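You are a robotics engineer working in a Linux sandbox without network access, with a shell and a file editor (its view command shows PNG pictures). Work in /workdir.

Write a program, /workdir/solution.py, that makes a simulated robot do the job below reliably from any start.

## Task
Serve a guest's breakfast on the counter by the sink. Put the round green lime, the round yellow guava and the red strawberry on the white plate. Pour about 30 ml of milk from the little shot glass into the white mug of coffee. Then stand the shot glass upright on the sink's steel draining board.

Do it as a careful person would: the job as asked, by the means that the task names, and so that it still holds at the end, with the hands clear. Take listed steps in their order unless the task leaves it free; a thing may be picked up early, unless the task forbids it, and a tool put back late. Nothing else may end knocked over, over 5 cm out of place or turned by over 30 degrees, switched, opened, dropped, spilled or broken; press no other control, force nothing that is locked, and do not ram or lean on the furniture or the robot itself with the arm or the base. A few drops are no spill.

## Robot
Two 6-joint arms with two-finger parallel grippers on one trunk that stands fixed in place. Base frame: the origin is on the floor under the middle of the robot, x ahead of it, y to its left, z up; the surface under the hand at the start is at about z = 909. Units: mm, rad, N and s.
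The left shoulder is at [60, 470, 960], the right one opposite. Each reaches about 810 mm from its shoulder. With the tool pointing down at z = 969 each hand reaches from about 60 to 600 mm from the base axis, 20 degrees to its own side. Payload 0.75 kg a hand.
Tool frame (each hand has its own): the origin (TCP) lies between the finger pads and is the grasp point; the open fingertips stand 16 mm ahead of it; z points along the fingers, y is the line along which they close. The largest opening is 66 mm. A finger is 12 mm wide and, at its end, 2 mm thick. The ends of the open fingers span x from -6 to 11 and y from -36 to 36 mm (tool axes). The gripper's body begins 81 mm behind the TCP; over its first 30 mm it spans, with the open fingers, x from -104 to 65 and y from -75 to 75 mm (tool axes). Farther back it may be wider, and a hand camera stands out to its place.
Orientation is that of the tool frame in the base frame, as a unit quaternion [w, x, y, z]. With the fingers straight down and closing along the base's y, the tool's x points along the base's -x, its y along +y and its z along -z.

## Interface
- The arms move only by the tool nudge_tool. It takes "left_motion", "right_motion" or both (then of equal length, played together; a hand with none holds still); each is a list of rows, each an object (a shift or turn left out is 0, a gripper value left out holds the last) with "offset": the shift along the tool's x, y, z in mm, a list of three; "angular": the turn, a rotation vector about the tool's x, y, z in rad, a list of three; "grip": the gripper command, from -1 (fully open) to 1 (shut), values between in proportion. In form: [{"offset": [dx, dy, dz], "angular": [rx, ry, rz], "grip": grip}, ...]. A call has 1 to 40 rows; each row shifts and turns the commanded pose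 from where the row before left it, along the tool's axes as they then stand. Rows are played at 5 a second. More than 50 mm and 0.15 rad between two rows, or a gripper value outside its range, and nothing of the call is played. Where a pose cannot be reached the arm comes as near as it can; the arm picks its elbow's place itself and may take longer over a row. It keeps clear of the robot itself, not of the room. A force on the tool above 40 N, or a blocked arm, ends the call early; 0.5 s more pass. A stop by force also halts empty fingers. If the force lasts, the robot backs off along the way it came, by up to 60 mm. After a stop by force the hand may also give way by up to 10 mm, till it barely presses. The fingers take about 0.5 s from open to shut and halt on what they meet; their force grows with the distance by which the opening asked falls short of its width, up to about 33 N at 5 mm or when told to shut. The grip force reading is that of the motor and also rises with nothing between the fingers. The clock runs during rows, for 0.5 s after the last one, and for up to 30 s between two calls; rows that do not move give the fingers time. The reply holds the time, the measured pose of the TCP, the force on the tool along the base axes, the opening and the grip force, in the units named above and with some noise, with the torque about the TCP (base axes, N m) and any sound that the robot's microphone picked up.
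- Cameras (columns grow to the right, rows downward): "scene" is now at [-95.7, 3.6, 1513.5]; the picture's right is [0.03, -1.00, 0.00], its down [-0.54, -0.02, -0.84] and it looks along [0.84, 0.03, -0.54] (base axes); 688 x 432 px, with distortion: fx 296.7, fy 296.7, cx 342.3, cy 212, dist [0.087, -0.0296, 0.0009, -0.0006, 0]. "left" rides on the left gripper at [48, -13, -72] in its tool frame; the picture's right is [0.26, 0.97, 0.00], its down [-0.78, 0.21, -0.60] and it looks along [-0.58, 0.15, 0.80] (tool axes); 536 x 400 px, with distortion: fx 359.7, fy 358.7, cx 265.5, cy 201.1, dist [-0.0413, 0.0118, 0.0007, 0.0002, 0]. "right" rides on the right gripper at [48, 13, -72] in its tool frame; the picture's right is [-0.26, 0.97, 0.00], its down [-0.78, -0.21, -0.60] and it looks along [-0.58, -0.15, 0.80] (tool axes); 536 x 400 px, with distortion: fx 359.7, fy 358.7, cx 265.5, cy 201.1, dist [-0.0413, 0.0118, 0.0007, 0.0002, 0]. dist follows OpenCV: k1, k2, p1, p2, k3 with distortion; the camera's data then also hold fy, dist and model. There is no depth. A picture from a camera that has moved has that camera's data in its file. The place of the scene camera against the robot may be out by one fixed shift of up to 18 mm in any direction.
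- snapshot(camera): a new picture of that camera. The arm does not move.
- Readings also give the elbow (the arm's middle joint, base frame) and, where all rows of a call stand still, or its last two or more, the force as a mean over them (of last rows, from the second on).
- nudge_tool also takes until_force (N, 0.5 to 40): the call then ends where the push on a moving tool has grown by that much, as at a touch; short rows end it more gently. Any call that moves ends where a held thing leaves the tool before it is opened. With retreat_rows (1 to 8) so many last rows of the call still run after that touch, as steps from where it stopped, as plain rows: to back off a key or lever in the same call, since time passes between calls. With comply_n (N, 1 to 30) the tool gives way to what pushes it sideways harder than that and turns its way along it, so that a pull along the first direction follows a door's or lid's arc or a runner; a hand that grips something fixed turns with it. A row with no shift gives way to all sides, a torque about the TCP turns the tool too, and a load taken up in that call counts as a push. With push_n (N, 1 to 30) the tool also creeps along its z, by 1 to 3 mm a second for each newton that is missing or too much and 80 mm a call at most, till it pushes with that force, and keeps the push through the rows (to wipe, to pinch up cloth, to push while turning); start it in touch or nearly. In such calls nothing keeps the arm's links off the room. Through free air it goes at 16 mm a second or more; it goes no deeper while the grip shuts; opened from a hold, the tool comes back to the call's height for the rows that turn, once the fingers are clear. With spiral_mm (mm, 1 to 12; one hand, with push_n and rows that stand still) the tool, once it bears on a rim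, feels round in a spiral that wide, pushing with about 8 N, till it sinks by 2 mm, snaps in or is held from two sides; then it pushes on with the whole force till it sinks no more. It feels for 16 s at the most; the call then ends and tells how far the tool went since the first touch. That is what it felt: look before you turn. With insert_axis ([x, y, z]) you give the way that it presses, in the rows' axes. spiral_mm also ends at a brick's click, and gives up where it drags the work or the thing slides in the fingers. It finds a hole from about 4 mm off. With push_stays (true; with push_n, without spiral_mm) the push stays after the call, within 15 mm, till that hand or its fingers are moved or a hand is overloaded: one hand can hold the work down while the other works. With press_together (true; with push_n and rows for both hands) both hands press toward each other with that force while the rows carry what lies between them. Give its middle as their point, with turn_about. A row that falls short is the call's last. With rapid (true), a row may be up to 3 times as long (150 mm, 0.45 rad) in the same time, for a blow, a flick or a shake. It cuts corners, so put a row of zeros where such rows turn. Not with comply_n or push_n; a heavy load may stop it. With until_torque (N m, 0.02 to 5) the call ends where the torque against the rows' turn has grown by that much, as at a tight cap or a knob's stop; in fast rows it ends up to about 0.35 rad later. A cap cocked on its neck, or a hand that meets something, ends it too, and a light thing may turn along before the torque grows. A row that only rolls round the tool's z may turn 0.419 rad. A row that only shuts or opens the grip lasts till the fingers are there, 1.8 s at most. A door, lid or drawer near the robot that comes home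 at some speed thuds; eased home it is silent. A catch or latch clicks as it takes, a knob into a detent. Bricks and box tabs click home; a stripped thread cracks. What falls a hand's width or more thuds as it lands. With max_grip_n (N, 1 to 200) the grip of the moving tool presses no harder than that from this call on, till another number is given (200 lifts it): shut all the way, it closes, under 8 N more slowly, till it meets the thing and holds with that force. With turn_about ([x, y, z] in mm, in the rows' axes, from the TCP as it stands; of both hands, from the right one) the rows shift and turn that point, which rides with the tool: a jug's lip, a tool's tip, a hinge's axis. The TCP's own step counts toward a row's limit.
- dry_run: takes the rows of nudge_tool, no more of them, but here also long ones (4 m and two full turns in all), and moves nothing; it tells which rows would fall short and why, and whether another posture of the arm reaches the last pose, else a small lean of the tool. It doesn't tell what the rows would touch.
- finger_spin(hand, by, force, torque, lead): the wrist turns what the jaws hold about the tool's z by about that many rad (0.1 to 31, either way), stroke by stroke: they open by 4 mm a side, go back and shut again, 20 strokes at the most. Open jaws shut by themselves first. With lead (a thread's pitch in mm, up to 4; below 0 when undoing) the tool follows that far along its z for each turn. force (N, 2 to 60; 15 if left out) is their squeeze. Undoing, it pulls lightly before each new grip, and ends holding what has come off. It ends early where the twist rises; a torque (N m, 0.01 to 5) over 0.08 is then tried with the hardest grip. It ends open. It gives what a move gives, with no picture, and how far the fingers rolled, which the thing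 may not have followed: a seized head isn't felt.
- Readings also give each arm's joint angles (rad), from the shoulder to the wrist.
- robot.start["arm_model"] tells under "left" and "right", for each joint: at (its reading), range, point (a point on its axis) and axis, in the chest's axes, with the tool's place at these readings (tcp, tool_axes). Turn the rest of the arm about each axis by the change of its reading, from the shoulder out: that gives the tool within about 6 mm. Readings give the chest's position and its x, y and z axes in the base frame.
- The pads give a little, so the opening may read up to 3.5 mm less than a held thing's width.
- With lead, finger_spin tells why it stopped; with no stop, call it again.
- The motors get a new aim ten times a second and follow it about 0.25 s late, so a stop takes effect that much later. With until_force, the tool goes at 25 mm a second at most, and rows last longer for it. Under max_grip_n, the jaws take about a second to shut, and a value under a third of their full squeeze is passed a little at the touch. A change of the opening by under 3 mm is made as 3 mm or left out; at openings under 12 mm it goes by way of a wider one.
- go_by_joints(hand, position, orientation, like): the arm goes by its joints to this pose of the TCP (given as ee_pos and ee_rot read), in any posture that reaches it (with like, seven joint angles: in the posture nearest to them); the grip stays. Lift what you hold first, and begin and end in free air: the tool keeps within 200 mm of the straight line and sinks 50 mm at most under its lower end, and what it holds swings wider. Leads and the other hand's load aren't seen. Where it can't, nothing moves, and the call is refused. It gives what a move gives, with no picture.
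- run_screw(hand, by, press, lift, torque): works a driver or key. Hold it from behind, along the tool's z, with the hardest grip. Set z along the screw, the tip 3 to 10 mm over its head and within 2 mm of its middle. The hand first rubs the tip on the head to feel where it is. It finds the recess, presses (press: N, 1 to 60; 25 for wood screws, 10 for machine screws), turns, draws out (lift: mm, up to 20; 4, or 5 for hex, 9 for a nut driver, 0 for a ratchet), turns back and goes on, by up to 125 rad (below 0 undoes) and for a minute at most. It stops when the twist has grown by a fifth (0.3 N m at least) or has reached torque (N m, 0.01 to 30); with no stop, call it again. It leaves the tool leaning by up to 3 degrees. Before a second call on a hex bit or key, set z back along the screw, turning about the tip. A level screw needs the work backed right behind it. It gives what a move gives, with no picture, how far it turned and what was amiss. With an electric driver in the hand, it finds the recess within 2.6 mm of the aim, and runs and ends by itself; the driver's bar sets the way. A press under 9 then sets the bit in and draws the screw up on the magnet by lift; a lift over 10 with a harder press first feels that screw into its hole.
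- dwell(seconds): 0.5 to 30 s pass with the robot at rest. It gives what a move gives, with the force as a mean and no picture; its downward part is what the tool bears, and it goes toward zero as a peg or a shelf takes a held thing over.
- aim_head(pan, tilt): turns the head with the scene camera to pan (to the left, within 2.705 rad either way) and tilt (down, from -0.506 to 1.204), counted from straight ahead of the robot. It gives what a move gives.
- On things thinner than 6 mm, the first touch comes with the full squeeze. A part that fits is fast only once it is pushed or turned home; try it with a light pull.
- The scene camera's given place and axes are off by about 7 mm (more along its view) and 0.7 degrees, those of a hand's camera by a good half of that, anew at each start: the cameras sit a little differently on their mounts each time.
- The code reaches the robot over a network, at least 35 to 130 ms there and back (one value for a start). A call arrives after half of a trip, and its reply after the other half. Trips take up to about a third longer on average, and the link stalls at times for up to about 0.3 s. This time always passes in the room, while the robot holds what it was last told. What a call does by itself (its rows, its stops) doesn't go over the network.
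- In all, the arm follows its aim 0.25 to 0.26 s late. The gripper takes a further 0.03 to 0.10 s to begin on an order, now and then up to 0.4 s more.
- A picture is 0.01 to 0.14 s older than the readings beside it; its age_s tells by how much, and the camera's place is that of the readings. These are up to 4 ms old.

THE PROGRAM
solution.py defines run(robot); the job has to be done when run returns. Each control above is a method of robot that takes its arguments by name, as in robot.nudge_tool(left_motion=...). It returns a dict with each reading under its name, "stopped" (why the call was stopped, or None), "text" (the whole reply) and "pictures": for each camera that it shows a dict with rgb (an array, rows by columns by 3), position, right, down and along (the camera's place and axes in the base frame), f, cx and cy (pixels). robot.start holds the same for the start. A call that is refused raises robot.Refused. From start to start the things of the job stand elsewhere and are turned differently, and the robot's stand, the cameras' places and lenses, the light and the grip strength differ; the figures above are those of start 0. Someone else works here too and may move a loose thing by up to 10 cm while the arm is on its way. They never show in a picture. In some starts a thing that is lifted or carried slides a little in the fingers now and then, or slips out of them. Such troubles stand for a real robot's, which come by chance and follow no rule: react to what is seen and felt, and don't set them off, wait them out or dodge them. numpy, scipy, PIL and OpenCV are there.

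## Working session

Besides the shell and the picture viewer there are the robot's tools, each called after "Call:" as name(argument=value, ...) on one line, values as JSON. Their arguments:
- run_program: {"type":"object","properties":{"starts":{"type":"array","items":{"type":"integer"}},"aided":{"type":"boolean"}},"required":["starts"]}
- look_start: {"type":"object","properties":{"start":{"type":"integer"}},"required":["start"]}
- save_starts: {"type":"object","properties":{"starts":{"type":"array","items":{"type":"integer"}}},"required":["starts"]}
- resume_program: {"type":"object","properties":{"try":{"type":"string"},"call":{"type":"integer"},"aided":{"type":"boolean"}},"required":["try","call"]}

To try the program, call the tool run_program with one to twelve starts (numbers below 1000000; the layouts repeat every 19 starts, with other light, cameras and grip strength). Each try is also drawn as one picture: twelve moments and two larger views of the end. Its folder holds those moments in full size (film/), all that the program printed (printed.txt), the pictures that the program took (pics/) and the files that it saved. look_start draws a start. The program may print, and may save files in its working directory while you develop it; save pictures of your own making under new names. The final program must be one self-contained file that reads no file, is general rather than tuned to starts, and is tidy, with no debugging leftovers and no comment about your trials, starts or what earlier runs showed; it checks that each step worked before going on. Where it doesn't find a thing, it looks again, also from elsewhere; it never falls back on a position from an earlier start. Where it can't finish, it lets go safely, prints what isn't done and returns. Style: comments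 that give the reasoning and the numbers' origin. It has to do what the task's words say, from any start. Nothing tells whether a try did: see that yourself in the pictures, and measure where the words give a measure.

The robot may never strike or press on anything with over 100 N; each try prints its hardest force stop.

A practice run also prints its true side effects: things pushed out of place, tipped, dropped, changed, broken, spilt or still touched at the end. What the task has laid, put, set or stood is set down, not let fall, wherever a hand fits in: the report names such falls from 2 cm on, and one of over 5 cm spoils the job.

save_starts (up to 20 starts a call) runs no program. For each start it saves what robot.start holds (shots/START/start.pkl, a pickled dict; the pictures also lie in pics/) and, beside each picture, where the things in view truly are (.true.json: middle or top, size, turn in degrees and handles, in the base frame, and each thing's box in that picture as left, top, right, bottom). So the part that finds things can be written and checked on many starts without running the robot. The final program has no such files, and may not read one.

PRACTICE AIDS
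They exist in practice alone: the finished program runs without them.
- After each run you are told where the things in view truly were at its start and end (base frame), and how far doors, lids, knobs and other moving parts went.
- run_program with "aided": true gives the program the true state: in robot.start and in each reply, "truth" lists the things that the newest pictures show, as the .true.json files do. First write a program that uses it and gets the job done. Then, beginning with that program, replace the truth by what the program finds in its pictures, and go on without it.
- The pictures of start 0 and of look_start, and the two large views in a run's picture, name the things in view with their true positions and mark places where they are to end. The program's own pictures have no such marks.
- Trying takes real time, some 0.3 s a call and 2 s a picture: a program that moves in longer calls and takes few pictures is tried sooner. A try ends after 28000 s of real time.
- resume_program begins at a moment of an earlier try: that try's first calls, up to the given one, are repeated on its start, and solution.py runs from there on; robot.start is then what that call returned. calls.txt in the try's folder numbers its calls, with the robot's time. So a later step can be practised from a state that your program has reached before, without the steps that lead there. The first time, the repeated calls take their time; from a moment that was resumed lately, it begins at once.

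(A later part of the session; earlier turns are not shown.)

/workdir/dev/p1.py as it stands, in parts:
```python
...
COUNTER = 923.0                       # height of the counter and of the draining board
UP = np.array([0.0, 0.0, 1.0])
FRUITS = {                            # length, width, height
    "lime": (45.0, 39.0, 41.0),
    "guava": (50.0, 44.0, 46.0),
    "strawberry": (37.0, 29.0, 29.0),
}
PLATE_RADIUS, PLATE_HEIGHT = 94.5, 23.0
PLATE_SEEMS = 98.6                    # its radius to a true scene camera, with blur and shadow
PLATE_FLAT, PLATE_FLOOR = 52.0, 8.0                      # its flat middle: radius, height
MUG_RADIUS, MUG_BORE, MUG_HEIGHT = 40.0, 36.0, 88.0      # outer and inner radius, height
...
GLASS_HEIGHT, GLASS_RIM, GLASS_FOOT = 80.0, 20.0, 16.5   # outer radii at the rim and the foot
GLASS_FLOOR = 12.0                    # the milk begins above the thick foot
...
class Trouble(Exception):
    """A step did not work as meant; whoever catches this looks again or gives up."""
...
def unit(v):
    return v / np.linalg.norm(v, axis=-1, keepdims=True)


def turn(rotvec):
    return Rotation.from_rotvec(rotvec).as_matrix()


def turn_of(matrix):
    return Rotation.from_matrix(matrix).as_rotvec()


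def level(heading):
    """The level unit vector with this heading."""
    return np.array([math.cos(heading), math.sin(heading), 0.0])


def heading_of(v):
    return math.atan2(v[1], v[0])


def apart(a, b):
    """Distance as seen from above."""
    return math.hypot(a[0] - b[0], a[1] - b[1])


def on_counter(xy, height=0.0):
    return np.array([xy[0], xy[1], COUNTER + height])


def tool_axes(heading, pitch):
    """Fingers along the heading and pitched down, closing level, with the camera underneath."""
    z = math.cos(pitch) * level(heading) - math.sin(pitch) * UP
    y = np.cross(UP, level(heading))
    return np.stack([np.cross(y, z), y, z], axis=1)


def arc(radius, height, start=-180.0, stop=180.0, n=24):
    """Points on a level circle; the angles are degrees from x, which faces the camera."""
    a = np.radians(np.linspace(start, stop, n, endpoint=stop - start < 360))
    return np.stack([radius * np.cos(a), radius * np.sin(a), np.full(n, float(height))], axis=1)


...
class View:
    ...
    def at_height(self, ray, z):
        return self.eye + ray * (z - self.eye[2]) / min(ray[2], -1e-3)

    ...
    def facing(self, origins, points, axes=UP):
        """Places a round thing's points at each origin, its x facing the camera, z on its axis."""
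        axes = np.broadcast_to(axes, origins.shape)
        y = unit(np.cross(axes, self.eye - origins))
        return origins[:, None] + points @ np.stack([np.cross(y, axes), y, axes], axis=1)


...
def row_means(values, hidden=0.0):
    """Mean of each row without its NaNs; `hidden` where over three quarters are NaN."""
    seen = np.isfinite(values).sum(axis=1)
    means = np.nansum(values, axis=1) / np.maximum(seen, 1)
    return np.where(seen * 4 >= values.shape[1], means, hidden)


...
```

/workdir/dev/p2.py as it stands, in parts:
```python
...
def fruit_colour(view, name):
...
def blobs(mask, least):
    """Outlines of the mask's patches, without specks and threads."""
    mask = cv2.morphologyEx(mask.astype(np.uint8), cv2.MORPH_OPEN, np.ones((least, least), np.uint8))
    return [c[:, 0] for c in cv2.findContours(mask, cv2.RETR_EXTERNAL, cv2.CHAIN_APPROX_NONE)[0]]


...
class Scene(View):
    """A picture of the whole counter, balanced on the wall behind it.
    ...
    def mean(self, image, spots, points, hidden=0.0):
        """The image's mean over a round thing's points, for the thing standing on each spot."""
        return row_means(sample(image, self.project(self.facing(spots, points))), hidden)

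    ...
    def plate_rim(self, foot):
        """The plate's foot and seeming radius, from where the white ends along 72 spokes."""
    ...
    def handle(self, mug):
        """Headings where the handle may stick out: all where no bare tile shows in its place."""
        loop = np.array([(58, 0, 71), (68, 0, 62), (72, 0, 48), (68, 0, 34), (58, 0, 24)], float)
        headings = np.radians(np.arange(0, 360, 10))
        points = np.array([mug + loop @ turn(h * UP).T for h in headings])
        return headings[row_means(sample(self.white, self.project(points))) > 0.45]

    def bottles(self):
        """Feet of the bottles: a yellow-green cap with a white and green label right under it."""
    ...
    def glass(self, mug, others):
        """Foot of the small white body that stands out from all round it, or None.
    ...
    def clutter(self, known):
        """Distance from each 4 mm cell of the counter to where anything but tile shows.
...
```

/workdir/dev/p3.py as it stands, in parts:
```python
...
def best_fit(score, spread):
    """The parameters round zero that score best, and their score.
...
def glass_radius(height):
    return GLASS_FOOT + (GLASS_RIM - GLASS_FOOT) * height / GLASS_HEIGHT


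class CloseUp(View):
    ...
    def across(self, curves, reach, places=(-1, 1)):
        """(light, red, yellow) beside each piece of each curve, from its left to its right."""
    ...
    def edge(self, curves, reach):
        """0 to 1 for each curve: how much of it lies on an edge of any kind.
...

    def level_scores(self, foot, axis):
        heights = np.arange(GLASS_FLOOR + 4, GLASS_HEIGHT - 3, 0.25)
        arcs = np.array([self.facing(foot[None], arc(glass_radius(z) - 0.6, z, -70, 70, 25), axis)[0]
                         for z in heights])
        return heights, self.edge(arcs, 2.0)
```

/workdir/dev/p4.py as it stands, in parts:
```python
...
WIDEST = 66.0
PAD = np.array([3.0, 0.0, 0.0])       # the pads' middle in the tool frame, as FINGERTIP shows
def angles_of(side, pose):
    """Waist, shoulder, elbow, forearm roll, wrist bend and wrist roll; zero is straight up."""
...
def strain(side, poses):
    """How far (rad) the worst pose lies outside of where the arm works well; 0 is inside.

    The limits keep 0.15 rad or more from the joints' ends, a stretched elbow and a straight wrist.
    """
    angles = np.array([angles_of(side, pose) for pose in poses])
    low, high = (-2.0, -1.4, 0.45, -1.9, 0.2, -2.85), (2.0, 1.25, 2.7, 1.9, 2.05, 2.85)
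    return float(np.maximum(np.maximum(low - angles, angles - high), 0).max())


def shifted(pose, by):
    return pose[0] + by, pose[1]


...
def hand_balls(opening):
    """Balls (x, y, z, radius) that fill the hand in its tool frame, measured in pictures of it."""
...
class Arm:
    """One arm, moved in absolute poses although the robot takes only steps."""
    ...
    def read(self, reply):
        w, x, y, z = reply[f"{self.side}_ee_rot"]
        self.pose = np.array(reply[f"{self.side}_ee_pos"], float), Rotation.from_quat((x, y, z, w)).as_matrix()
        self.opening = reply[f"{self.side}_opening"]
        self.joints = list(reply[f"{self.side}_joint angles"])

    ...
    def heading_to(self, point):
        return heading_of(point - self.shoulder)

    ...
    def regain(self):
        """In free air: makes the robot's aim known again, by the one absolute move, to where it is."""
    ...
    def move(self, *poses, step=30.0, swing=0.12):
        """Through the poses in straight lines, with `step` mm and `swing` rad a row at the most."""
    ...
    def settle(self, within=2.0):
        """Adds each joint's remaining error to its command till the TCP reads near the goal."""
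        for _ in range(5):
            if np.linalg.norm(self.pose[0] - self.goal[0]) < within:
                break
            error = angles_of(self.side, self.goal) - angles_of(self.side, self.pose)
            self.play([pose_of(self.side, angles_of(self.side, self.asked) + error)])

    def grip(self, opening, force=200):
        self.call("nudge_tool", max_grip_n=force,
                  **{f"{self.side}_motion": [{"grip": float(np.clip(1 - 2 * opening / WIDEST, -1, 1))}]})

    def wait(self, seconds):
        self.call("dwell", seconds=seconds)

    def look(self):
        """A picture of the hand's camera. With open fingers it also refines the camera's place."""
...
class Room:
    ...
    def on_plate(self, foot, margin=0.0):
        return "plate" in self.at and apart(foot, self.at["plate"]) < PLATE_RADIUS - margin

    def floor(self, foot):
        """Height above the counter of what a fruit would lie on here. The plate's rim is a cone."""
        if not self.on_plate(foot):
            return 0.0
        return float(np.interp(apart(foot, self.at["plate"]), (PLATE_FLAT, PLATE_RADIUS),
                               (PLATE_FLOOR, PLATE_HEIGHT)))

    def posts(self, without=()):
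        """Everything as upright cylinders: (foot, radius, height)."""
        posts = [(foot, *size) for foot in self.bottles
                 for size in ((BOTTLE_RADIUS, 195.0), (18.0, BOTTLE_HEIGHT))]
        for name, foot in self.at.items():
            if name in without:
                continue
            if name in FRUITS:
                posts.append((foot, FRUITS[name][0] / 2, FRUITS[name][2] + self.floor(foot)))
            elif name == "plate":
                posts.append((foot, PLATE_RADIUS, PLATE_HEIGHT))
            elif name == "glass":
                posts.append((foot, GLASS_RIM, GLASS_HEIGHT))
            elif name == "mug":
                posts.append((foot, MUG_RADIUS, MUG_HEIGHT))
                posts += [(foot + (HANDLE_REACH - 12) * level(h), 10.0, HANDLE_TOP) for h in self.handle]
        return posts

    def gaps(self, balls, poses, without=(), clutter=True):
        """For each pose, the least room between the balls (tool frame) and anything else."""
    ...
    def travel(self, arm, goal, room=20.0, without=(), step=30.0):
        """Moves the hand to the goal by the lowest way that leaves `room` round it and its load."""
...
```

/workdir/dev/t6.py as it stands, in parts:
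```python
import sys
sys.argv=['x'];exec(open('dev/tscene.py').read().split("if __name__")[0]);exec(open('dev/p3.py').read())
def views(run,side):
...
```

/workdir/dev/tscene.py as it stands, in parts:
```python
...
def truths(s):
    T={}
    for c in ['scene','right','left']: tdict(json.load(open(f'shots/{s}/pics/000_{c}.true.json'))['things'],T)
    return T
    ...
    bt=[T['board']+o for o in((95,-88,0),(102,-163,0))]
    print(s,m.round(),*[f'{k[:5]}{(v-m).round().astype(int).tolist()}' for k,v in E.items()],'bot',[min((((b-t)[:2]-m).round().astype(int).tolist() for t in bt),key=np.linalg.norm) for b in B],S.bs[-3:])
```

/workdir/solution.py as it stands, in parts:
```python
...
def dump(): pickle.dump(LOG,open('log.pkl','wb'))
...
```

```bash
cd /workdir; sed -i "/self.bs = getattr/d" dev/p2.py; sed -i "s/,S.bs\[-3:\])/)/" dev/tscene.py; python3 - <<'E'
s=open('dev/p3.py').read()
a=s.index('    def level_scores(')
s=s[:a]+'''    def level_scores(self, foot, axis):
        heights = np.arange(GLASS_FLOOR + 1, GLASS_HEIGHT, 0.25)
        arcs = np.array([self.facing(foot[None], arc(glass_radius(z) - 0.6, z, -70, 70, 29), axis)[0]
                         for z in heights])
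        left, right = self.across(arcs, 2.0)
        steps = right - left
        steps = steps[12:-12] - (steps[6:-18] + steps[18:-6]) / 2
        size = np.linalg.norm((steps[:, 1:] + steps[:, :-1]) / 2, axis=-1)
        return heights[12:-12], row_means(size / (size + 0.08)), steps

    def milk_level(self, foot, axis):
        heights, scores, _ = self.level_scores(foot, axis)
        first = int(np.argmax(scores > 0.7 * scores.max()))
        return float(heights[first + np.argmax(scores[first:first + 10])])

    def mug(self, foot, hidden):
        """The mug's foot and a score, from the arcs of its rim that `hidden` leaves in view."""
        self.light = np.where(hidden, np.nan, self.light)
        self.blurred = {}

        def score(trials, reach):
            feet = foot + trials
            return sum(self.edge(feet[:, None] + arc(r, MUG_HEIGHT - 1, n=60), reach)
                       for r in (MUG_RADIUS, MUG_BORE)) / 2
        best, value = best_fit(score, (7.0, 7.0, 3.0))
        return foot + best, value

    def fruit(self, name, foot, floor):
        """Foot and long way of the fruit nearest to `foot`, lying `floor` above the counter, or None."""
        length, width, height = FRUITS[name]
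        found = []
        for outline in blobs(fruit_colour(self, name), 7):
            rays = self.rays(cv2.convexHull(outline)[:, 0])
            ray = unit(rays.mean(axis=0))
            side = unit(np.cross(ray, self.hand[:, 0]))
            plane = np.stack([side, np.cross(ray, side)], axis=1)
            m = cv2.moments((rays @ plane / (rays @ ray)[:, None]).astype(np.float32) * 1000)
            if m["m00"] <= 0:
                continue
            ray = unit(ray + plane @ (m["m10"], m["m01"]) / m["m00"] / 1000)
            middle = self.at_height(ray, COUNTER + floor + height / 2)
            size = 2 * math.sqrt(m["m00"] / math.pi) / 1000 * np.linalg.norm(middle - self.eye)
            angle = math.atan2(2 * m["mu11"], m["mu20"] - m["mu02"]) / 2
            along = plane @ (math.cos(angle), math.sin(angle))
            if 0.6 * width < size < 1.3 * length:
                found.append((on_counter(middle), heading_of(along - ray * along[2] / ray[2]), size))
        return min(found, key=lambda f: apart(f[0], foot), default=None)
'''
open('dev/p3.py','w').write(s)
E
cat > dev/p5.py <<'E'

# ---------------------------------------------------------------------------------------------
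# Looking over the counter

class Lookout:
    """Keeps the room up to date from the scene camera, and learns how far that camera is off."""

    def __init__(self, robot, room, arms):
        self.robot, self.room, self.arms = robot, room, arms
        self.scale_shift = None       # along the camera's view, from the plate's seeming size
        self.errors = []              # the level shifts that the hand cameras' measurements ask for
        self.level_shift = np.zeros(3)

    def scene(self, hidden=()):
        picture = self.robot.snapshot(camera="scene")["pictures"]["scene"]
        if self.scale_shift is None:
            scene = Scene(picture)
            plate = scene.things().get("plate")
            if plate is None:
                return scene
            too_high = (scene.eye[2] - COUNTER - PLATE_HEIGHT) * (1 - PLATE_SEEMS / scene.plate_rim(plate)[1])
            self.scale_shift = np.clip(too_high, -35, 35) * np.array([0.8, 0.0, -1.0])
        return Scene(picture, self.scale_shift + self.level_shift, hidden)

    def past(self, arm):
        """A scene picture in which the arm's hand and load are marked as hiding what is behind."""
        balls = arm.balls()
        return self.scene(np.c_[arm.pose[0] + balls[:, :3] @ arm.pose[1].T, balls[:, 3]])

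    def park(self, arm):
        if np.linalg.norm(arm.goal[0] - arm.home[0]) > 5:
            if self.room.clutter is None:     # at the start both hands are high above everything
                arm.move(arm.home)
            else:
                self.room.travel(arm, arm.home, room=30.0, step=45.0)
        arm.regain()

    def views(self):
        """The counter as seen with the head turned three ways."""
        for pan, tilt in ((0.0, 0.75), (0.3, 0.55), (-0.3, 0.95)):
            self.robot.aim_head(pan=pan, tilt=tilt)
            yield self.scene()

    def survey(self, *wanted):
        """Finds everything anew with the hands parked, looking on till all that is wanted is found."""
        for arm in self.arms:
            self.park(arm)
        room, found = self.room, {}
        for i, scene in enumerate(self.views()):
            things = scene.things()
            if "mug" in things and "mug" not in found:
                room.handle = scene.handle(things["mug"])
            found = {**things, **found}
            if i == 0:
                room.bottles = scene.bottles()
                known = [(foot, FRUITS[name][0] / 2 + 2, FRUITS[name][2]) for name, foot in found.items()
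                         if name in FRUITS]
                known += [(found["plate"], PLATE_RADIUS + 3, PLATE_HEIGHT)] if "plate" in found else []
                room.clutter, room.clutter_shift = scene.clutter(known), np.zeros(3)
            room.at = found
            if all(name in found for name in wanted):
                return
        raise Trouble("cannot see the " + " and the ".join(name for name in wanted if name not in found))

    def measured(self, name, foot):
        """Takes a hand camera's place for a thing, and moves all else by the error that it shows."""
        error = on_counter(foot) - self.room.at[name]
        if np.linalg.norm(error) < 35:        # a larger one is no camera's: the thing was moved
            self.errors.append(self.level_shift + error)
            change = np.median(self.errors, axis=0) - self.level_shift
            self.level_shift = self.level_shift + change
            self.room.at = {other: spot + change for other, spot in self.room.at.items()}
            self.room.bottles = [spot + change for spot in self.room.bottles]
            self.room.clutter_shift = self.room.clutter_shift + change
        self.room.at[name] = on_counter(foot)


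def back_off(arm):
    """Opens the hand and draws it out along its fingers, clear of whatever it was at."""
    arm.grip(WIDEST)
    arm.load = arm.load[:0]
    arm.move(shifted(arm.goal, 20 * UP - 50 * arm.goal[1][:, 2]), step=15.0)
    arm.regain()


# ---------------------------------------------------------------------------------------------
# The fruit

class FruitServer:
    GRIP = {"lime": 6, "guava": 6, "strawberry": 4}      # N; soft food keeps a dent from 7 on
    # Where each goes on the plate, in degrees: the first farthest from the incoming hand, and the
    # small one in front, where the others do not hide it.
    PLACE = {"lime": 95, "guava": -25, "strawberry": -145}
    SPREAD = 33.0                     # from the plate's middle: 57 mm between two fruits' middles
    CARRY = PLATE_HEIGHT + 15         # the fruit's underside on the way: it has not far to fall
    FAR, NEAR = np.array([60.0, 12.0, -100.0]), np.array([25.0, 0.0, -50.0])   # looks, in tool axes

    def __init__(self, arm, room, lookout):
        self.arm, self.room, self.lookout = arm, room, lookout

    def missing(self):
        return [name for name in FRUITS
                if name not in self.room.at or not self.room.on_plate(self.room.at[name], 25.0)]

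    def serve(self):
        tries = dict.fromkeys(FRUITS, 0)
        while True:
            self.lookout.survey("plate", *FRUITS)
            left = [name for name in self.missing() if tries[name] < 5]
            if not left:
                return
            tries[left[0]] += 1
            try:
                self.pick(left[0])
                self.place(left[0])
            except Trouble as trouble:
                print(f"Trying the {left[0]} again: {trouble}.")
                back_off(self.arm)
                self.arm.wait(2.0)            # what has slipped comes to rest

    def hands(self, spot):
        """Ways to point the hand at a spot, each with its cost: plumb and straight out is best."""
        for pitch in np.radians((90, 75, 62)):
            for swing in np.radians(range(-90, 91, 15)):
                yield (tool_axes(self.arm.heading_to(spot) + swing, pitch),
                       2 * abs(swing) + 8 * (math.pi / 2 - pitch))

    def grasp(self, name, foot, hand):
        """The fruit's middle goes 3 mm ahead of the TCP, or so far that the tips clear the counter by 5."""
        half = FRUITS[name][2] / 2
        middle = on_counter(foot, self.room.floor(foot) + half)
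        return middle - hand @ (PAD + (0, 0, max(3.0, 21 - half))), hand

    def choose_grasp(self, name, long_way=None):
        foot, (length, width, _) = self.room.at[name], FRUITS[name]
        without = [name, "plate"] if self.room.on_plate(foot) else [name]

        def cost(hand, awkward):
            pose = self.grasp(name, foot, hand)
            poses = [pose, shifted(pose, -25 * hand[:, 2]), shifted(pose, hand @ self.NEAR)]
            gap = self.room.gaps(hand_balls(WIDEST), poses, without).min()
            skew = 0 if long_way is None else (hand[:, 1] @ level(long_way)) ** 2
            return (awkward + max(15 - gap, 0) + 60 * (length / width - 1) * skew
                    + 300 * strain(self.arm.side, poses + [shifted(pose, 45 * UP)]))
        return min(self.hands(foot), key=lambda way: cost(*way))[0]

    def sight(self, name, within):
        """Measures the fruit with the hand's camera. Returns its foot and its long way."""
        foot = self.room.at[name]
        seen = self.arm.look().fruit(name, foot, self.room.floor(foot))
        if seen is None or apart(seen[0], foot) > within:
            raise Trouble("it is not where it was")
        return seen[:2]

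    def pick(self, name):
        arm, room = self.arm, self.room
        from_scene = room.at[name]
        hand = self.choose_grasp(name)
        room.travel(arm, shifted(self.grasp(name, room.at[name], hand), hand @ self.FAR), step=45.0)
        room.at[name], long_way = self.sight(name, 45.0)
        hand = self.choose_grasp(name, long_way)
        room.travel(arm, shifted(self.grasp(name, room.at[name], hand), hand @ self.NEAR), room=8.0)
        room.at[name], _ = self.sight(name, 25.0)
        pose = self.grasp(name, room.at[name], hand)
        arm.move(shifted(pose, -32 * hand[:, 2]), pose, step=12.0)
        for _ in range(3):
            arm.settle()
            room.at[name], _ = self.sight(name, 15.0)
            pose = self.grasp(name, room.at[name], hand)
            if apart(pose[0], arm.pose[0]) < 3.5:
                break
            arm.move(pose, step=5.0)
        foot, room.at[name] = room.at[name], from_scene
        self.lookout.measured(name, foot)
        arm.grip(0.0, self.GRIP[name])
        self.check_hold(name)
        middle = (on_counter(foot, room.floor(foot) + FRUITS[name][2] / 2) - arm.pose[0]) @ arm.pose[1]
        arm.load = np.array([[middle[0], 0.0, middle[2], FRUITS[name][2] / 2]])
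        del room.at[name]

    def check_hold(self, name):
        length, width, _ = FRUITS[name]
        if not width - 11 < self.arm.opening < length + 4:       # the pads give by up to 3.5 mm
            raise Trouble(f"the fingers are {self.arm.opening:.0f} mm apart")

    def held_over(self, spot, hand, height):
        """The pose that holds the fruit with its underside this high above the spot."""
        return on_counter(spot, height + self.arm.load[0, 3]) - hand @ self.arm.load[0, :3], hand

    def choose_place(self, name):
        arm, plate = self.arm, self.room.at["plate"]
        balls = np.vstack([hand_balls(arm.opening + 12), arm.load + (0, 0, 0, 3)])
        ways = []
        for swing in (0, 30, -30, 60, -60, 90, -90, 120, -120, 180):
            spot = plate + self.SPREAD * level(math.radians(self.PLACE[name] + swing))
            for hand, awkward in self.hands(spot):
                poses = [self.held_over(spot, hand, h) for h in (PLATE_FLOOR, self.CARRY)]
                gap = self.room.gaps(balls, poses, ["plate"]).min()
                rolling = 3 * np.linalg.norm(turn_of(arm.goal[1].T @ hand))
                ways.append((awkward + rolling + abs(swing) / 10 + 2 * max(8 - gap, 0)
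                             + 300 * strain(arm.side, poses), spot, hand))
        return min(ways, key=lambda way: way[0])[1:]

    def place(self, name):
        arm, room = self.arm, self.room
        arm.look()
        arm.move(shifted(arm.goal, self.CARRY * UP), step=12.0)
        for _ in range(4):
            self.check_hold(name)
            spot, hand = self.choose_place(name)
            room.travel(arm, self.held_over(spot, hand, self.CARRY), room=10.0)
            scene = self.lookout.past(arm)
            plate = scene.plate(room.at["plate"][0] - 150)
            if plate is None:
                raise Trouble("the plate is not in sight")
            if apart(plate, room.at["plate"]) < 20:
                break
            room.at["plate"] = scene.plate_rim(plate)[0]
        arm.look()
        self.check_hold(name)
        arm.move(self.held_over(spot, hand, PLATE_FLOOR + 1.5), step=10.0)
        arm.settle(3.0)
        arm.grip(arm.opening + 12)
        arm.load = arm.load[:0]
        room.at[name] = spot
        arm.move(shifted(arm.goal, -55 * hand[:, 2]), step=15.0)
        arm.grip(WIDEST)


# ---------------------------------------------------------------------------------------------
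# The milk

GLASS_WALL = 2.0
WANTED_ML = 30.0


def milk_up_to(height):
    """Millilitres in the upright glass: a cone's frustum."""
    a, b = glass_radius(GLASS_FLOOR) - GLASS_WALL, glass_radius(height) - GLASS_WALL
    return math.pi * (height - GLASS_FLOOR) * (a * a + a * b + b * b) / 3000


def milk_kept_at(tilt):
    """Millilitres that the tilted glass holds below its lip, summed over slices across its axis."""
    z = np.linspace(GLASS_FLOOR, GLASS_HEIGHT, 200)
    r = glass_radius(z) - GLASS_WALL
    dry = np.clip((r[-1] - (GLASS_HEIGHT - z) / math.tan(tilt)) / r, -1, 1)
    return float(np.mean(r * r * (np.arccos(dry) - dry * np.sqrt(1 - dry * dry)))) * (z[-1] - z[0]) / 1000


def tilt_that_keeps(ml):
    tilts = np.radians(np.arange(88.0, 1.0, -1.0))
    return float(np.interp(ml, [milk_kept_at(t) for t in tilts], tilts))


class MilkServer:
    PITCH = math.radians(45)          # of the fingers; the hand's camera then looks level at the glass
    GRIP_HEIGHT, GRIP = 43.0, 20      # mm above the foot; N
    HOVER = MUG_HEIGHT + 25           # the foot's height over the mug between pours

    def __init__(self, arm, room, lookout):
        self.arm, self.room, self.lookout = arm, room, lookout
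        self.foot = self.axis = None  # of the held glass, in the tool frame
        self.full = self.left = None  # ml in the glass at first and now

    def grasp(self, foot, heading):
        hand = tool_axes(heading, self.PITCH)
        return on_counter(foot, self.GRIP_HEIGHT) - hand @ PAD, hand

    @staticmethod
    def drawn_back(pose, by):
        """The hand comes and goes on a slope of 20 degrees, which keeps the whole glass in view."""
        return shifted(pose, by * (0.34 * UP - 0.94 * level(heading_of(pose[1][:, 2]))))

    def choose_heading(self, foot):
        def cost(swing):
            pose = self.grasp(foot, self.arm.heading_to(foot) + swing)
            poses = [self.drawn_back(pose, by) for by in (0, 25, 50, 75, 100)]
            gap = self.room.gaps(hand_balls(WIDEST), poses, ["glass"], False).min()
            return 8 * abs(swing) + max(25 - gap, 0) + 300 * strain(self.arm.side, poses + [shifted(pose, 110 * UP)])
        return self.arm.heading_to(foot) + min(np.radians(range(-80, 81, 10)), key=cost)

    def sight(self, foot, spread):
        view = self.arm.look()
        seen, axis, fit = view.glass(on_counter(foot), UP, spread, 30.0 if self.full else 50.0)
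        if fit < 0.42:
            raise Trouble("the glass is not where it was")
        return view, seen, axis

    def pick(self):
        arm, room = self.arm, self.room
        foot = room.at["glass"]
        heading = self.choose_heading(foot)
        room.travel(arm, self.drawn_back(self.grasp(foot, heading), 100), step=45.0)
        _, foot, _ = self.sight(foot, 14.0)
        arm.move(self.drawn_back(self.grasp(foot, heading), 45), step=15.0)
        _, foot, _ = self.sight(foot, 6.0)
        for _ in range(3):
            arm.move(self.grasp(foot, heading), step=10.0)
            arm.settle()
            view, foot, axis = self.sight(foot, 4.0)
            if apart(self.grasp(foot, heading)[0], arm.pose[0]) < 3.0:
                break
        self.lookout.measured("glass", foot)
        self.left = milk_up_to(view.milk_level(foot, axis))
        self.full = self.full or self.left
        arm.grip(0.0, self.GRIP)
        self.foot, self.axis = (foot - arm.pose[0]) @ arm.pose[1], axis @ arm.pose[1]
        self.check_hold()
        # While it stands on the counter its true pose is known, and with it what the camera is off by.
        self.plumb_error = (UP - arm.pose[1] @ self.axis) @ arm.pose[1]
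        self.height_error = COUNTER - (arm.pose[0] + arm.pose[1] @ self.foot)[2]
        del room.at["glass"]
        arm.move(shifted(arm.goal, 25 * UP), step=8.0)

    def check_hold(self):
        """Measures how the glass sits in the fingers. Returns the milk's level."""
        arm = self.arm
        if not 28 < arm.opening < 42:
            raise Trouble(f"the fingers are {arm.opening:.0f} mm apart")
        view, (tcp, hand) = arm.look(), arm.pose
        foot, axis, fit = view.glass(tcp + hand @ self.foot, hand @ self.axis, 2.5, 22.0)
        if fit > 0.42:
            self.foot, self.axis = (foot - tcp) @ hand, axis @ hand
        arm.load = np.array([(*(self.foot + h * self.axis), GLASS_RIM) for h in (17, 40, 63)])
        return view.milk_level(foot, axis)

    def upright(self, spot, height, heading):
        """The pose that holds the glass plumb with its foot this high above the spot."""
        hand = tool_axes(heading, self.PITCH)
        hand = turn(np.cross(hand @ unit(self.axis + self.plumb_error), UP)) @ hand
        return on_counter(spot, height - self.height_error) - hand @ self.foot, hand

    def tilted(self, heading, sense, tilt, gap=18.0):
        """The pose that holds the glass at this tilt with its lip over the mug."""
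        mug, axis = self.room.at["mug"], unit(self.axis + self.plumb_error)
        nod = min(tilt, math.radians(5), math.radians(88) - tilt)
        hand = turn(nod * np.cross(UP, level(heading))) @ self.upright(mug, 0.0, heading)[1]

        def beyond(roll):
            return math.cos(tilt) - (hand @ turn((0, 0, sense * roll)) @ axis)[2]
        if beyond(0.0) < 0:
            hand = hand @ turn((0, 0, sense * (brentq(beyond, 0.0, 2.8) if beyond(2.8) > 0 else 2.8)))
        up = hand @ axis
        way = level(heading_of(up) if tilt > 0.01 else heading)
        past = float(np.interp(math.degrees(tilt), (45, 70), (14.0, 5.0)))
        cos, sin = math.cos(tilt), max(math.sin(tilt), 0.01)
        height = min(GLASS_HEIGHT * cos + gap, ((MUG_RADIUS + past) * cos + gap) / sin)
        lip = on_counter(mug, MUG_HEIGHT + height - self.height_error) + past * way
        top = lip - GLASS_RIM * (cos * way - sin * UP)
        return top - GLASS_HEIGHT * up - hand @ self.foot, hand

    def choose_pour(self):
        arm, mug = self.arm, self.room.at["mug"]

        def cost(swing, sense):
            poses = [self.tilted(arm.heading_to(mug) + swing, sense, t) for t in np.radians((0, 25, 50, 65, 80))]
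            poses.append(shifted(poses[0], 20 * UP))
            gap = self.room.gaps(arm.balls(), poses, ["mug"], False).min()
            return 15 * abs(swing) + 3 * (sense < 0) + max(35 - gap, 0) + 300 * strain(arm.side, poses)
        swing, sense = min(((swing, sense) for swing in np.radians(range(-40, 41, 10)) for sense in (1, -1)),
                           key=lambda way: cost(*way))
        return arm.heading_to(mug) + swing, sense

    def hover(self):
        """Brings the glass upright over the mug, and checks that the mug is still there."""
        arm, room = self.arm, self.room
        for _ in range(4):
            heading, sense = self.choose_pour()
            room.travel(arm, self.upright(room.at["mug"], self.HOVER, heading), room=15.0, step=15.0)
            arm.settle(4.0)
            mug = self.lookout.past(arm).mug()
            if mug is None:
                raise Trouble("the mug is not in sight")
            if apart(mug, room.at["mug"]) < 12:
                return heading, sense
            room.at["mug"] = mug
        raise Trouble("the mug keeps moving")

    def tip(self, heading, sense, tilt):
        arm = self.arm
        tilts = np.linspace(0.0, tilt, 30)
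        poses = [self.tilted(heading, sense, t) for t in tilts]
        arm.move(*evenly(poses, 0.14), swing=0.149)
        arm.wait(0.8)
        back = [self.tilted(heading, sense, t, gap=22.0) for t in tilts[::-1]]
        arm.move(*evenly(back, 0.14)[1:], self.upright(self.room.at["mug"], self.HOVER, heading), swing=0.149)
        arm.wait(1.0)

    def pour(self):
        off = 0.0
        for n in range(5):
            if self.full - self.left > WANTED_ML - 2.5:
                return
            heading, sense = self.hover()
            self.check_hold()
            tilt = tilt_that_keeps(self.full - WANTED_ML + (7.0 if n == 0 else 0.0)) + off
            self.tip(heading, sense, tilt)
            self.left = milk_up_to(self.check_hold())
            off = tilt - tilt_that_keeps(self.left)

    def stand(self, spot):
        arm, room = self.arm, self.room
        heading = self.choose_heading(spot)
        room.travel(arm, self.upright(spot, 25.0, heading), step=20.0)
        self.check_hold()
        arm.move(self.upright(spot, 7.0, heading), step=6.0)
        arm.settle()
        for _ in range(6):
            before = arm.pose[0][2]
            arm.move(shifted(arm.goal, -3 * UP))
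            if before - arm.pose[0][2] < 1.0:
                break
        arm.grip(arm.opening + 8)
        arm.grip(WIDEST)
        arm.load = arm.load[:0]
        room.at["glass"] = spot
        arm.move(self.drawn_back(arm.goal, 80), step=12.0)
        self.sight(spot, 6.0)


def evenly(poses, swing):
    """As few of the poses as keep each turn between them within `swing`, equally spaced."""
    turns = np.cumsum([0.0] + [np.linalg.norm(turn_of(a[1].T @ b[1])) for a, b in zip(poses, poses[1:])])
    result = []
    for angle in np.linspace(0, turns[-1], math.ceil(turns[-1] / swing) + 1):
        i = min(int(np.searchsorted(turns, angle, side="right")) - 1, len(poses) - 2)
        share = (angle - turns[i]) / max(turns[i + 1] - turns[i], 1e-9)
        (a, hand_a), (b, hand_b) = poses[i], poses[i + 1]
        result.append((a + share * (b - a), hand_a @ turn(share * turn_of(hand_a.T @ hand_b))))
    return result


def run(robot):
    room = Room()
    left, right = Arm(robot, "left"), Arm(robot, "right")
    lookout = Lookout(robot, room, (left, right))
    FruitServer(right, room, lookout).serve()
    milk = MilkServer(left, room, lookout)
    lookout.survey("mug", "glass", "board")
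    milk.pick()
    milk.pour()
    milk.stand(room.at["board"])
    lookout.survey("glass")
E
sed -i 's/        posts = \[(foot, \*size) for foot in self.bottles/        posts = [(foot, *size) for foot in self.bottles/' dev/p4.py
cat > dev/wrap.py <<'E'

# ===== development wrapper =====
import pickle, traceback, time as _time
LOG = []
TRUTH = {}
NOTES = []
def _truth(o):
    names = {'side plate': 'plate', 'coffee mug': 'mug', 'shot glass': 'glass', 'draining board': 'board'}
    for t in o.get('truth') or []:
        if t['name'] == 'side plate' and 'top' not in t: continue
        if 'centre' not in t and 'top' not in t: continue
        n = names.get(t['name'], t['name']); p = np.array(t.get('centre', t.get('top')), float)
        if n == 'mug': p -= 19 * level(math.radians(t['yaw']))
        TRUTH[n] = p
def note(*a):
    s = ' '.join(str(np.round(x, 1).tolist()) if isinstance(x, (np.ndarray, float)) else str(x) for x in a)
    NOTES.append(f'{len(LOG):3d} {s}')
class Proxy:
    def __init__(s, r): s._r = r; s.start = r.start; s.Refused = r.Refused; _truth(r.start); s.arms = []
    def __getattr__(s, name):
        def f(**kw):
            o = getattr(s._r, name)(**kw); _truth(o)
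            keep = {k: v for k, v in o.items() if k not in ('text',)}
            LOG.append(dict(name=name, kw=kw, out=keep, text=o['text'] if o['stopped'] or 'sound' in o['text'] or 'heard' in o['text'] else '', truth=dict(TRUTH),
                            arms={a.side: dict(asked=a.asked, goal=a.goal, pose=a.pose, shift=a.camera_shift, opening=a.opening, drag=a.drag) for a in ARMS}))
            if LOG[-1]['text']: note('TEXT', o['stopped'], o['text'][-200:])
            return o
        return f
ARMS = []
def _spy(cls, name, after):
    old = getattr(cls, name)
    def new(self, *a, **k):
        r = old(self, *a, **k); after(self, r, *a, **k); return r
    setattr(cls, name, new)
def _err(n, p): return (p - TRUTH[n])[:2] if n in TRUTH else '?'
_spy(Arm, '__init__', lambda s, r, *a: ARMS.append(s))
_spy(Lookout, 'survey', lambda s, r, *a: note('survey', *[x for n, p in s.room.at.items() for x in (n[:5], _err(n, p).round() if n in TRUTH else p[:2].round())]))
FITS = []
def _fit(kind):
    def f(s, r, *a, **k):
        FITS.append(dict(kind=kind, call=len(LOG) - 1, args=a, result=r, tcp=s.tcp, hand=s.hand, eye=s.eye))
        if kind == 'fruit': note('see', a[0], *(('err', _err(a[0], r[0]), 'way', math.degrees(r[1]), 'size', float(r[2])) if r else ('NONE',)))
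        if kind == 'glass': note('glass err', _err('glass', r[0] + 40 * r[1]), float(r[0][2] + 40 - TRUTH['glass'][2]) if 'glass' in TRUTH else '', 'tool', (r[0] - s.tcp) @ s.hand, 'axis', np.degrees(r[1][:2]), 'fit %.2f' % r[2])
        if kind == 'milk_level': note('level', r, 'ml', float(milk_up_to(r)))
    return f
for _k in ('fruit', 'glass', 'milk_level'): _spy(CloseUp, _k, _fit(_k))
_spy(Arm, 'grip', lambda s, r, *a: note('grip', s.side, a, s.opening, 'tcp', s.pose[0], 'off', s.pose[0] - s.goal[0], 'cam', s.camera_shift, '%.2f' % s.camera_fit))
_spy(MilkServer, 'tip', lambda s, r, h, sense, t: note('tip', math.degrees(h), sense, math.degrees(t), 'mug err', _err('mug', s.room.at['mug'])))
_spy(Scene, 'mug', lambda s, r: note('scene mug', 'None' if r is None else _err('mug', r)) if np.isnan(s.white).any() else 0)
_spy(Scene, 'plate', lambda s, r, *a: note('scene plate', 'None' if r is None else _err('plate', r)) if np.isnan(s.white).any() else 0)
_run = run
def run(robot):
    try: _run(Proxy(robot))
    except Exception: note(traceback.format_exc()); print(traceback.format_exc()[-600:])
    finally:
        pickle.dump((LOG, FITS), open('log.pkl', 'wb')); open('notes.txt', 'w').write('\n'.join(NOTES) + '\n')
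E
cat > mk.sh <<'E'
#!/bin/bash
cd /workdir; cat dev/p1.py dev/p2.py dev/p3.py dev/p4.py dev/p5.py "$@" > solution.py; python3 -c "import ast;ast.parse(open('solution.py').read())"; wc -l solution.py
E
chmod +x mk.sh; ./mk.sh dev/wrap.py
cat > dev/tplan.py <<'E'
exec(open('dev/tscene.py').read().split("if __name__")[0]); exec(''.join(open(f'dev/p{i}.py').read() for i in (3,4,5)))
class Fake:
    class Refused(Exception): pass
    def __init__(s,d): s.start=d
for s in (map(int,sys.argv[1:]) if len(sys.argv)>1 else range(19)):
    d=pickle.load(open(f'shots/{s}/start.pkl','rb')); R=Fake(d); room=Room(); L,Rt=Arm(R,'left'),Arm(R,'right'); T=truths(s); t0=time.time()
    S=Scene(d['pictures']['scene']); F=S.things(); sh=np.mean([on_counter(T[k])-F[k] for k in F],0); S=Scene(d['pictures']['scene'],sh)
    room.at={k:on_counter(T[k]) for k in F}; room.bottles=[on_counter(T['board'])+o for o in((95,-88,0),(102,-163,0))]; room.handle=[math.radians(T['mug_yaw'])]
    F=S.things(); room.clutter=S.clutter([(F['plate'],PLATE_RADIUS+3,PLATE_HEIGHT)]+[(F[n],FRUITS[n][0]/2+2,FRUITS[n][2]) for n in FRUITS])
    fs=FruitServer(Rt,room,None); out=[]
    for n in FRUITS:
        h=fs.choose_grasp(n,math.radians(T[n+'_yaw'])); p=fs.grasp(n,room.at[n],h)
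        out.append('%s sw%d p%d skew%d gap%d st%.2f'%(n[:2],math.degrees(heading_of(np.cross(h[:,1],UP))-Rt.heading_to(p[0])),math.degrees(math.asin(min(1,-h[2,2]))),math.degrees(math.asin(abs(h[:,1]@level(math.radians(T[n+'_yaw']))))),room.gaps(hand_balls(66),[p],[n])[0],strain('right',[p,shifted(p,h@fs.FAR)])))
    m=MilkServer(L,room,None); g=room.at['glass']; hd=m.choose_heading(g); p=m.grasp(g,hd); ps=[m.drawn_back(p,b) for b in(0,25,50,75,100)]
    out.append('| glass sw%d gap%d st%.2f'%(math.degrees(hd-L.heading_to(g)),room.gaps(hand_balls(66),ps,['glass'],False).min(),strain('left',ps)))
    m.foot,m.axis=(g-p[0])@p[1],UP@p[1]; m.plumb_error=0; m.height_error=0; L.opening=34; L.load=np.array([(*(m.foot+h*m.axis),20) for h in(17,40,63)]); del room.at['glass']
    hd,se=m.choose_pour(); ps=[m.tilted(hd,se,t) for t in np.radians(range(0,81,10))]
    out.append('pour sw%d %d gap%d handmug%d st%.2f'%(math.degrees(hd-L.heading_to(room.at['mug'])),se,room.gaps(L.balls(),ps,['mug'],False).min(),room.gaps(hand_balls(34),ps,[],False).min(),strain('left',ps)))
    b=room.at['board']; hd=m.choose_heading(b); p=m.grasp(b,hd); out.append('board sw%d gap%d st%.2f'%(math.degrees(hd-L.heading_to(b)),room.gaps(hand_balls(66),[p],[],False).min(),strain('left',[p])))
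    print(s,*out)
print([(t,round(milk_kept_at(math.radians(t)),1)) for t in range(10,90,5)],milk_up_to(70),milk_up_to(37.75))
E
python3 dev/tplan.py
```

```text
1320 solution.py
0 li sw44 p90 skew2 gap28 st0.00 gu sw-74 p90 skew1 gap24 st0.00 st sw14 p75 skew29 gap14 st0.00 | glass sw0 gap63 st0.00 pour sw10 -1 gap26 handmug16 st0.00 board sw0 gap76 st0.00
1 li sw74 p90 skew2 gap20 st0.00 gu sw-29 p90 skew9 gap16 st0.00 st sw29 p90 skew10 gap40 st0.00 | glass sw0 gap33 st0.00 pour sw0 1 gap46 handmug16 st0.00 board sw0 gap78 st0.00
2 li sw-59 p90 skew2 gap25 st0.00 gu sw0 p90 skew86 gap23 st0.00 st sw45 p62 skew35 gap18 st0.00 | glass sw0 gap62 st0.00 pour sw0 -1 gap46 handmug16 st0.00 board sw0 gap76 st0.00
3 li sw44 p90 skew5 gap49 st0.00 gu sw44 p90 skew14 gap16 st0.00 st sw0 p90 skew1 gap17 st0.00 | glass sw0 gap77 st0.00 pour sw0 -1 gap31 handmug16 st0.00 board sw0 gap74 st0.00
4 li sw-14 p90 skew9 gap30 st0.00 gu sw44 p90 skew36 gap14 st0.00 st sw-74 p90 skew0 gap44 st0.00 | glass sw0 gap36 st0.00 pour sw0 1 gap84 handmug16 st0.00 board sw0 gap77 st0.00
5 li sw89 p90 skew4 gap20 st0.00 gu sw-59 p90 skew24 gap18 st0.00 st sw-14 p90 skew5 gap22 st0.00 | glass sw0 gap25 st0.00 pour sw0 1 gap49 handmug16 st0.00 board sw0 gap80 st0.00
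6 li sw0 p90 skew12 gap34 st0.00 gu sw44 p90 skew32 gap15 st0.00 st sw74 p90 skew0 gap23 st0.00 | glass sw0 gap57 st0.00 pour sw0 1 gap42 handmug16 st0.45 board sw0 gap77 st0.00
7 li sw0 p90 skew7 gap13 st0.00 gu sw-29 p90 skew5 gap25 st0.00 st sw0 p90 skew8 gap14 st0.00 | glass sw-10 gap23 st0.00 pour sw0 1 gap98 handmug16 st0.00 board sw0 gap72 st0.00
8 li sw-29 p90 skew7 gap32 st0.00 gu sw29 p75 skew10 gap38 st0.00 st sw-59 p90 skew7 gap28 st0.00 | glass sw0 gap28 st0.00 pour sw10 1 gap95 handmug16 st0.06 board sw0 gap70 st0.00
9 li sw-44 p90 skew3 gap17 st0.00 gu sw0 p90 skew4 gap31 st0.00 st sw-74 p90 skew4 gap34 st0.00 | glass sw0 gap57 st0.00 pour sw10 1 gap37 handmug16 st0.00 board sw0 gap76 st0.00
10 li sw-74 p90 skew43 gap12 st0.00 gu sw0 p90 skew52 gap18 st0.00 st sw-59 p90 skew5 gap45 st0.00 | glass sw0 gap26 st0.00 pour sw0 1 gap92 handmug16 st0.00 board sw0 gap71 st0.00
11 li sw-29 p75 skew25 gap14 st0.00 gu sw-74 p90 skew0 gap12 st0.00 st sw-14 p90 skew1 gap26 st0.00 | glass sw0 gap58 st0.00 pour sw0 1 gap42 handmug16 st0.00 board sw0 gap79 st0.00
12 li sw14 p90 skew6 gap32 st0.00 gu sw29 p90 skew30 gap19 st0.00 st sw74 p90 skew2 gap36 st0.00 | glass sw0 gap62 st0.00 pour sw0 -1 gap40 handmug16 st0.00 board sw0 gap79 st0.00
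13 li sw14 p90 skew7 gap28 st0.00 gu sw0 p75 skew10 gap34 st0.00 st sw74 p90 skew10 gap41 st0.00 | glass sw-29 gap26 st0.00 pour sw0 1 gap65 handmug16 st0.00 board sw0 gap70 st0.00
14 li sw14 p90 skew10 gap25 st0.00 gu sw14 p90 skew36 gap17 st0.00 st sw59 p90 skew1 gap30 st0.00 | glass sw-19 gap25 st0.00 pour sw0 1 gap109 handmug16 st0.00 board sw0 gap70 st0.00
15 li sw44 p90 skew11 gap78 st0.00 gu sw29 p90 skew42 gap23 st0.00 st sw59 p90 skew1 gap24 st0.00 | glass sw10 gap15 st0.00 pour sw0 -1 gap54 handmug16 st0.00 board sw0 gap68 st0.00
16 li sw-44 p90 skew13 gap31 st0.00 gu sw44 p75 skew2 gap23 st0.00 st sw-14 p90 skew1 gap54 st0.00 | glass sw-29 gap29 st0.00 pour sw0 1 gap99 handmug16 st0.00 board sw0 gap70 st0.00
17 li sw-29 p90 skew5 gap20 st0.00 gu sw14 p75 skew8 gap33 st0.00 st sw-59 p90 skew0 gap58 st0.00 | glass sw29 gap25 st0.00 pour sw0 1 gap45 handmug16 st0.00 board sw-10 gap24 st0.00
18 li sw74 p90 skew2 gap31 st0.00 gu sw29 p90 skew30 gap19 st0.00 st sw44 p90 skew3 gap13 st0.00 | glass sw0 gap62 st0.00 pour sw0 -1 gap36 handmug16 st0.00 board sw0 gap80 st0.00
[(10, np.float64(55.1)), (15, np.float64(53.4)), (20, np.float64(51.8)), (25, np.float64(50.0)), (30, np.float64(48.1)), (35, np.float64(46.0)), (40, np.float64(43.7)), (45, np.float64(41.1)), (50, np.float64(38.1)), (55, np.float64(34.5)), (60, np.float64(29.9)), (65, np.float64(24.1)), (70, np.float64(17.3)), (75, np.float64(10.8)), (80, np.float64(5.2)), (85, np.float64(1.0))] 48.47265766959092 19.66584241859403
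```

```bash
cd /workdir; python3 - <<'E'
s=open('dev/p5.py').read()
s=s.replace('''    def tilted(self, heading, sense, tilt, gap=18.0):
        """The pose that holds the glass at this tilt with its lip over the mug."""
        mug, axis = self.room.at["mug"], unit(self.axis + self.plumb_error)
        nod = min(tilt, math.radians(5), math.radians(88) - tilt)
''','''    def tilted(self, style, tilt, gap=18.0):
        """The pose that holds the glass at this tilt with its lip over the mug."""
        heading, sense, nod = style
        mug, axis = self.room.at["mug"], unit(self.axis + self.plumb_error)
        nod = min(np.clip(nod, -tilt, tilt), math.radians(88) - tilt)
''')
a=s.index('    def choose_pour(self):'); b=s.index('    def stand(self')
s=s[:a]+'''    def choose_pour(self):
        arm, mug = self.arm, self.room.at["mug"]

        def cost(style):
            heading, sense, nod = style
            poses = [self.tilted(style, tilt) for tilt in np.radians((0, 15, 30, 50, 65, 80))]
            gap = self.room.gaps(arm.balls(), poses, ["mug"], False).min()
            return (15 * abs(heading - arm.heading_to(mug)) + 3 * (sense < 0) - 20 * nod
                    + max(35 - gap, 0) + 300 * strain(arm.side, poses))
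        return min(((arm.heading_to(mug) + swing, sense, nod) for swing in np.radians(range(-30, 31, 10))
                    for sense in (1, -1) for nod in np.radians((5, -5, -15))), key=cost)

    def hover(self):
        """Brings the glass upright over the mug, and checks that the mug is still there."""
        arm, room = self.arm, self.room
        for _ in range(4):
            style = self.choose_pour()
            room.travel(arm, self.upright(room.at["mug"], self.HOVER, style[0]), room=15.0, step=15.0)
            arm.settle(4.0)
            mug = self.lookout.past(arm).mug()
            if mug is None:
                raise Trouble("the mug is not in sight")
            if apart(mug, room.at["mug"]) < 12:
                return style
            room.at["mug"] = mug
        raise Trouble("the mug keeps moving")

    def tip(self, style, tilt):
        arm = self.arm
        tilts = np.linspace(0.0, tilt, 30)
        poses = [self.tilted(style, t) for t in tilts]
        arm.move(*evenly(poses, 0.135), swing=0.149)
        arm.wait(0.8)
        back = [self.tilted(style, t, gap=22.0) for t in tilts[::-1]]
        arm.move(*evenly(back, 0.135)[1:], self.upright(self.room.at["mug"], self.HOVER, style[0]), swing=0.149)
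        arm.wait(1.0)

    def pour(self):
        off = 0.0
        for n in range(5):
            if self.full - self.left > WANTED_ML - 2.5:
                return
            style = self.hover()
            self.check_hold()
            tilt = tilt_that_keeps(self.full - WANTED_ML + (7.0 if n == 0 else 0.0)) + off
            self.tip(style, tilt)
            self.left = milk_up_to(self.check_hold())
            off = tilt - tilt_that_keeps(self.left)

'''+s[b:]
open('dev/p5.py','w').write(s)
s=open('dev/wrap.py').read().replace("lambda s, r, h, sense, t: note('tip', math.degrees(h), sense, math.degrees(t),","lambda s, r, st, t: note('tip', math.degrees(st[0]), st[1], math.degrees(st[2]), 'tilt', math.degrees(t),");open('dev/wrap.py','w').write(s)
s=open('dev/tplan.py').read().replace("hd,se=m.choose_pour(); ps=[m.tilted(hd,se,t)","st=m.choose_pour(); hd,se,nod=st; print(np.degrees(nod),[round(angles_of('left',m.tilted(st,t))[2],2) for t in np.radians((0,15,30,50,65,80))],round(angles_of('left',m.upright(room.at['mug'],m.HOVER,hd))[2],2)); ps=[m.tilted(st,t)");open('dev/tplan.py','w').write(s)
E
python3 dev/tplan.py 6 8 13 0 | sed 's/li .*|//'; ./mk.sh dev/wrap.py
```

```text
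-5.0 [np.float64(0.5), np.float64(0.54), np.float64(0.52), np.float64(0.5), np.float64(0.49), np.float64(0.47)] 0.37
6  glass sw0 gap57 st0.00 pour sw0 1 gap42 handmug14 st0.00 board sw0 gap77 st0.00
-5.0 [np.float64(0.79), np.float64(0.82), np.float64(0.81), np.float64(0.79), np.float64(0.8), np.float64(0.78)] 0.71
8  glass sw0 gap28 st0.00 pour sw0 1 gap91 handmug14 st0.00 board sw0 gap70 st0.00
5.0 [np.float64(0.89), np.float64(0.71), np.float64(0.66), np.float64(0.61), np.float64(0.59), np.float64(0.55)] 0.82
13  glass sw-29 gap26 st0.00 pour sw0 1 gap65 handmug16 st0.00 board sw0 gap70 st0.00
5.0 [np.float64(0.93), np.float64(0.74), np.float64(0.69), np.float64(0.64), np.float64(0.62), np.float64(0.61)] 0.87
0  glass sw0 gap63 st0.00 pour sw10 -1 gap26 handmug16 st0.00 board sw0 gap76 st0.00
[(10, np.float64(55.1)), (15, np.float64(53.4)), (20, np.float64(51.8)), (25, np.float64(50.0)), (30, np.float64(48.1)), (35, np.float64(46.0)), (40, np.float64(43.7)), (45, np.float64(41.1)), (50, np.float64(38.1)), (55, np.float64(34.5)), (60, np.float64(29.9)), (65, np.float64(24.1)), (70, np.float64(17.3)), (75, np.float64(10.8)), (80, np.float64(5.2)), (85, np.float64(1.0))] 48.47265766959092 19.66584241859403
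1321 solution.py
```

```bash
cd /workdir; sed -i 's/(-2.0, -1.4, 0.45, -1.9/(-2.0, -1.4, 0.35, -1.9/' dev/p4.py; ./mk.sh dev/wrap.py
```

```text
1321 solution.py
```

Call:
run_program(starts=[1], aided=true)

```text
start 1: the program ran to its end; ended at 122 s after 105 calls; force stops 0; side effects: none; picture: runs/006_start1/film.png
truly, at the start (base frame, mm): strawberry middle [291.0, -517.0, 937.0], turned -151.0 degrees; side plate top [340.0, -150.0, 931.0], turned -90.0 degrees; guava middle [395.0, -362.0, 946.0], turned -22.0 degrees; lime middle [307.0, -292.0, 944.0], turned 113.0 degrees; shot glass middle [405.0, 150.0, 963.0], turned -86.0 degrees; coffee mug middle [386.0, 38.0, 967.0], turned 29.0 degrees; draining board top [410.0, 285.0, 923.0], turned -90.0 degrees; side plate middle [340.0, -150.0, 935.0], turned -90.0 degrees; small plate dial middle [472.0, -205.0, 974.0], turned to 0.0 degrees (shut 0.0, open 240.0); lid middle [505.0, 197.0, 1158.0], turned -115.0 degrees; water bottle middle [505.0, 197.0, 1043.0], turned -115.0 degrees; large plate dial middle [472.0, -415.0, 974.0], turned to 0.0 degrees (shut 0.0, open 240.0); tap spout middle [687.0, 546.0, 1097.0], turned to 0.0 degrees (shut -60.0, open 45.0); lid middle [512.0, 122.0, 1158.0], turned -85.0 degrees; hot plate middle [590.0, -300.0, 957.0], turned -90.0 degrees; water bottle middle [512.0, 122.0, 1043.0], turned -85.0 degrees
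truly, at the end (base frame, mm): strawberry middle [311.0, -179.0, 946.0], turned 179.0 degrees; side plate top [340.0, -150.0, 931.0], turned -90.0 degrees; guava middle [368.0, -164.0, 954.0], turned -54.0 degrees; lime middle [337.0, -116.0, 952.0], turned 116.0 degrees; shot glass middle [403.0, 288.0, 963.0], turned -67.0 degrees; coffee mug middle [386.0, 38.0, 967.0], turned 29.0 degrees; draining board top [410.0, 285.0, 923.0], turned -90.0 degrees; large plate dial middle [472.0, -415.0, 974.0], turned to 0.0 degrees (shut 0.0, open 240.0); sponge middle [350.0, -640.0, 939.0]; hot plate plug middle [480.0, -597.0, 940.0], turned 104.0 degrees; lid middle [505.0, 197.0, 1158.0], turned -115.0 degrees; small plate dial middle [472.0, -205.0, 974.0], turned to 0.0 degrees (shut 0.0, open 240.0); water bottle middle [505.0, 197.0, 1043.0], turned -115.0 degrees; hot plate middle [590.0, -300.0, 957.0], turned -90.0 degrees; side plate middle [340.0, -150.0, 935.0], turned -90.0 degrees; tap spout middle [687.0, 546.0, 1097.0], turned to 0.0 degrees (shut -60.0, open 45.0)
truly, parts that move: small plate dial turns from 0 (shut) to 240 (open) degrees: 0 at the start, 0 to 0 on the way, 0 at the end; large plate dial turns from 0 (shut) to 240 (open) degrees: 0 at the start, 0 to 0 on the way, 0 at the end; tap spout turns from -60 (shut) to 45 (open) degrees: 0 at the start, 0 to 0 on the way, 0 at the end
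```

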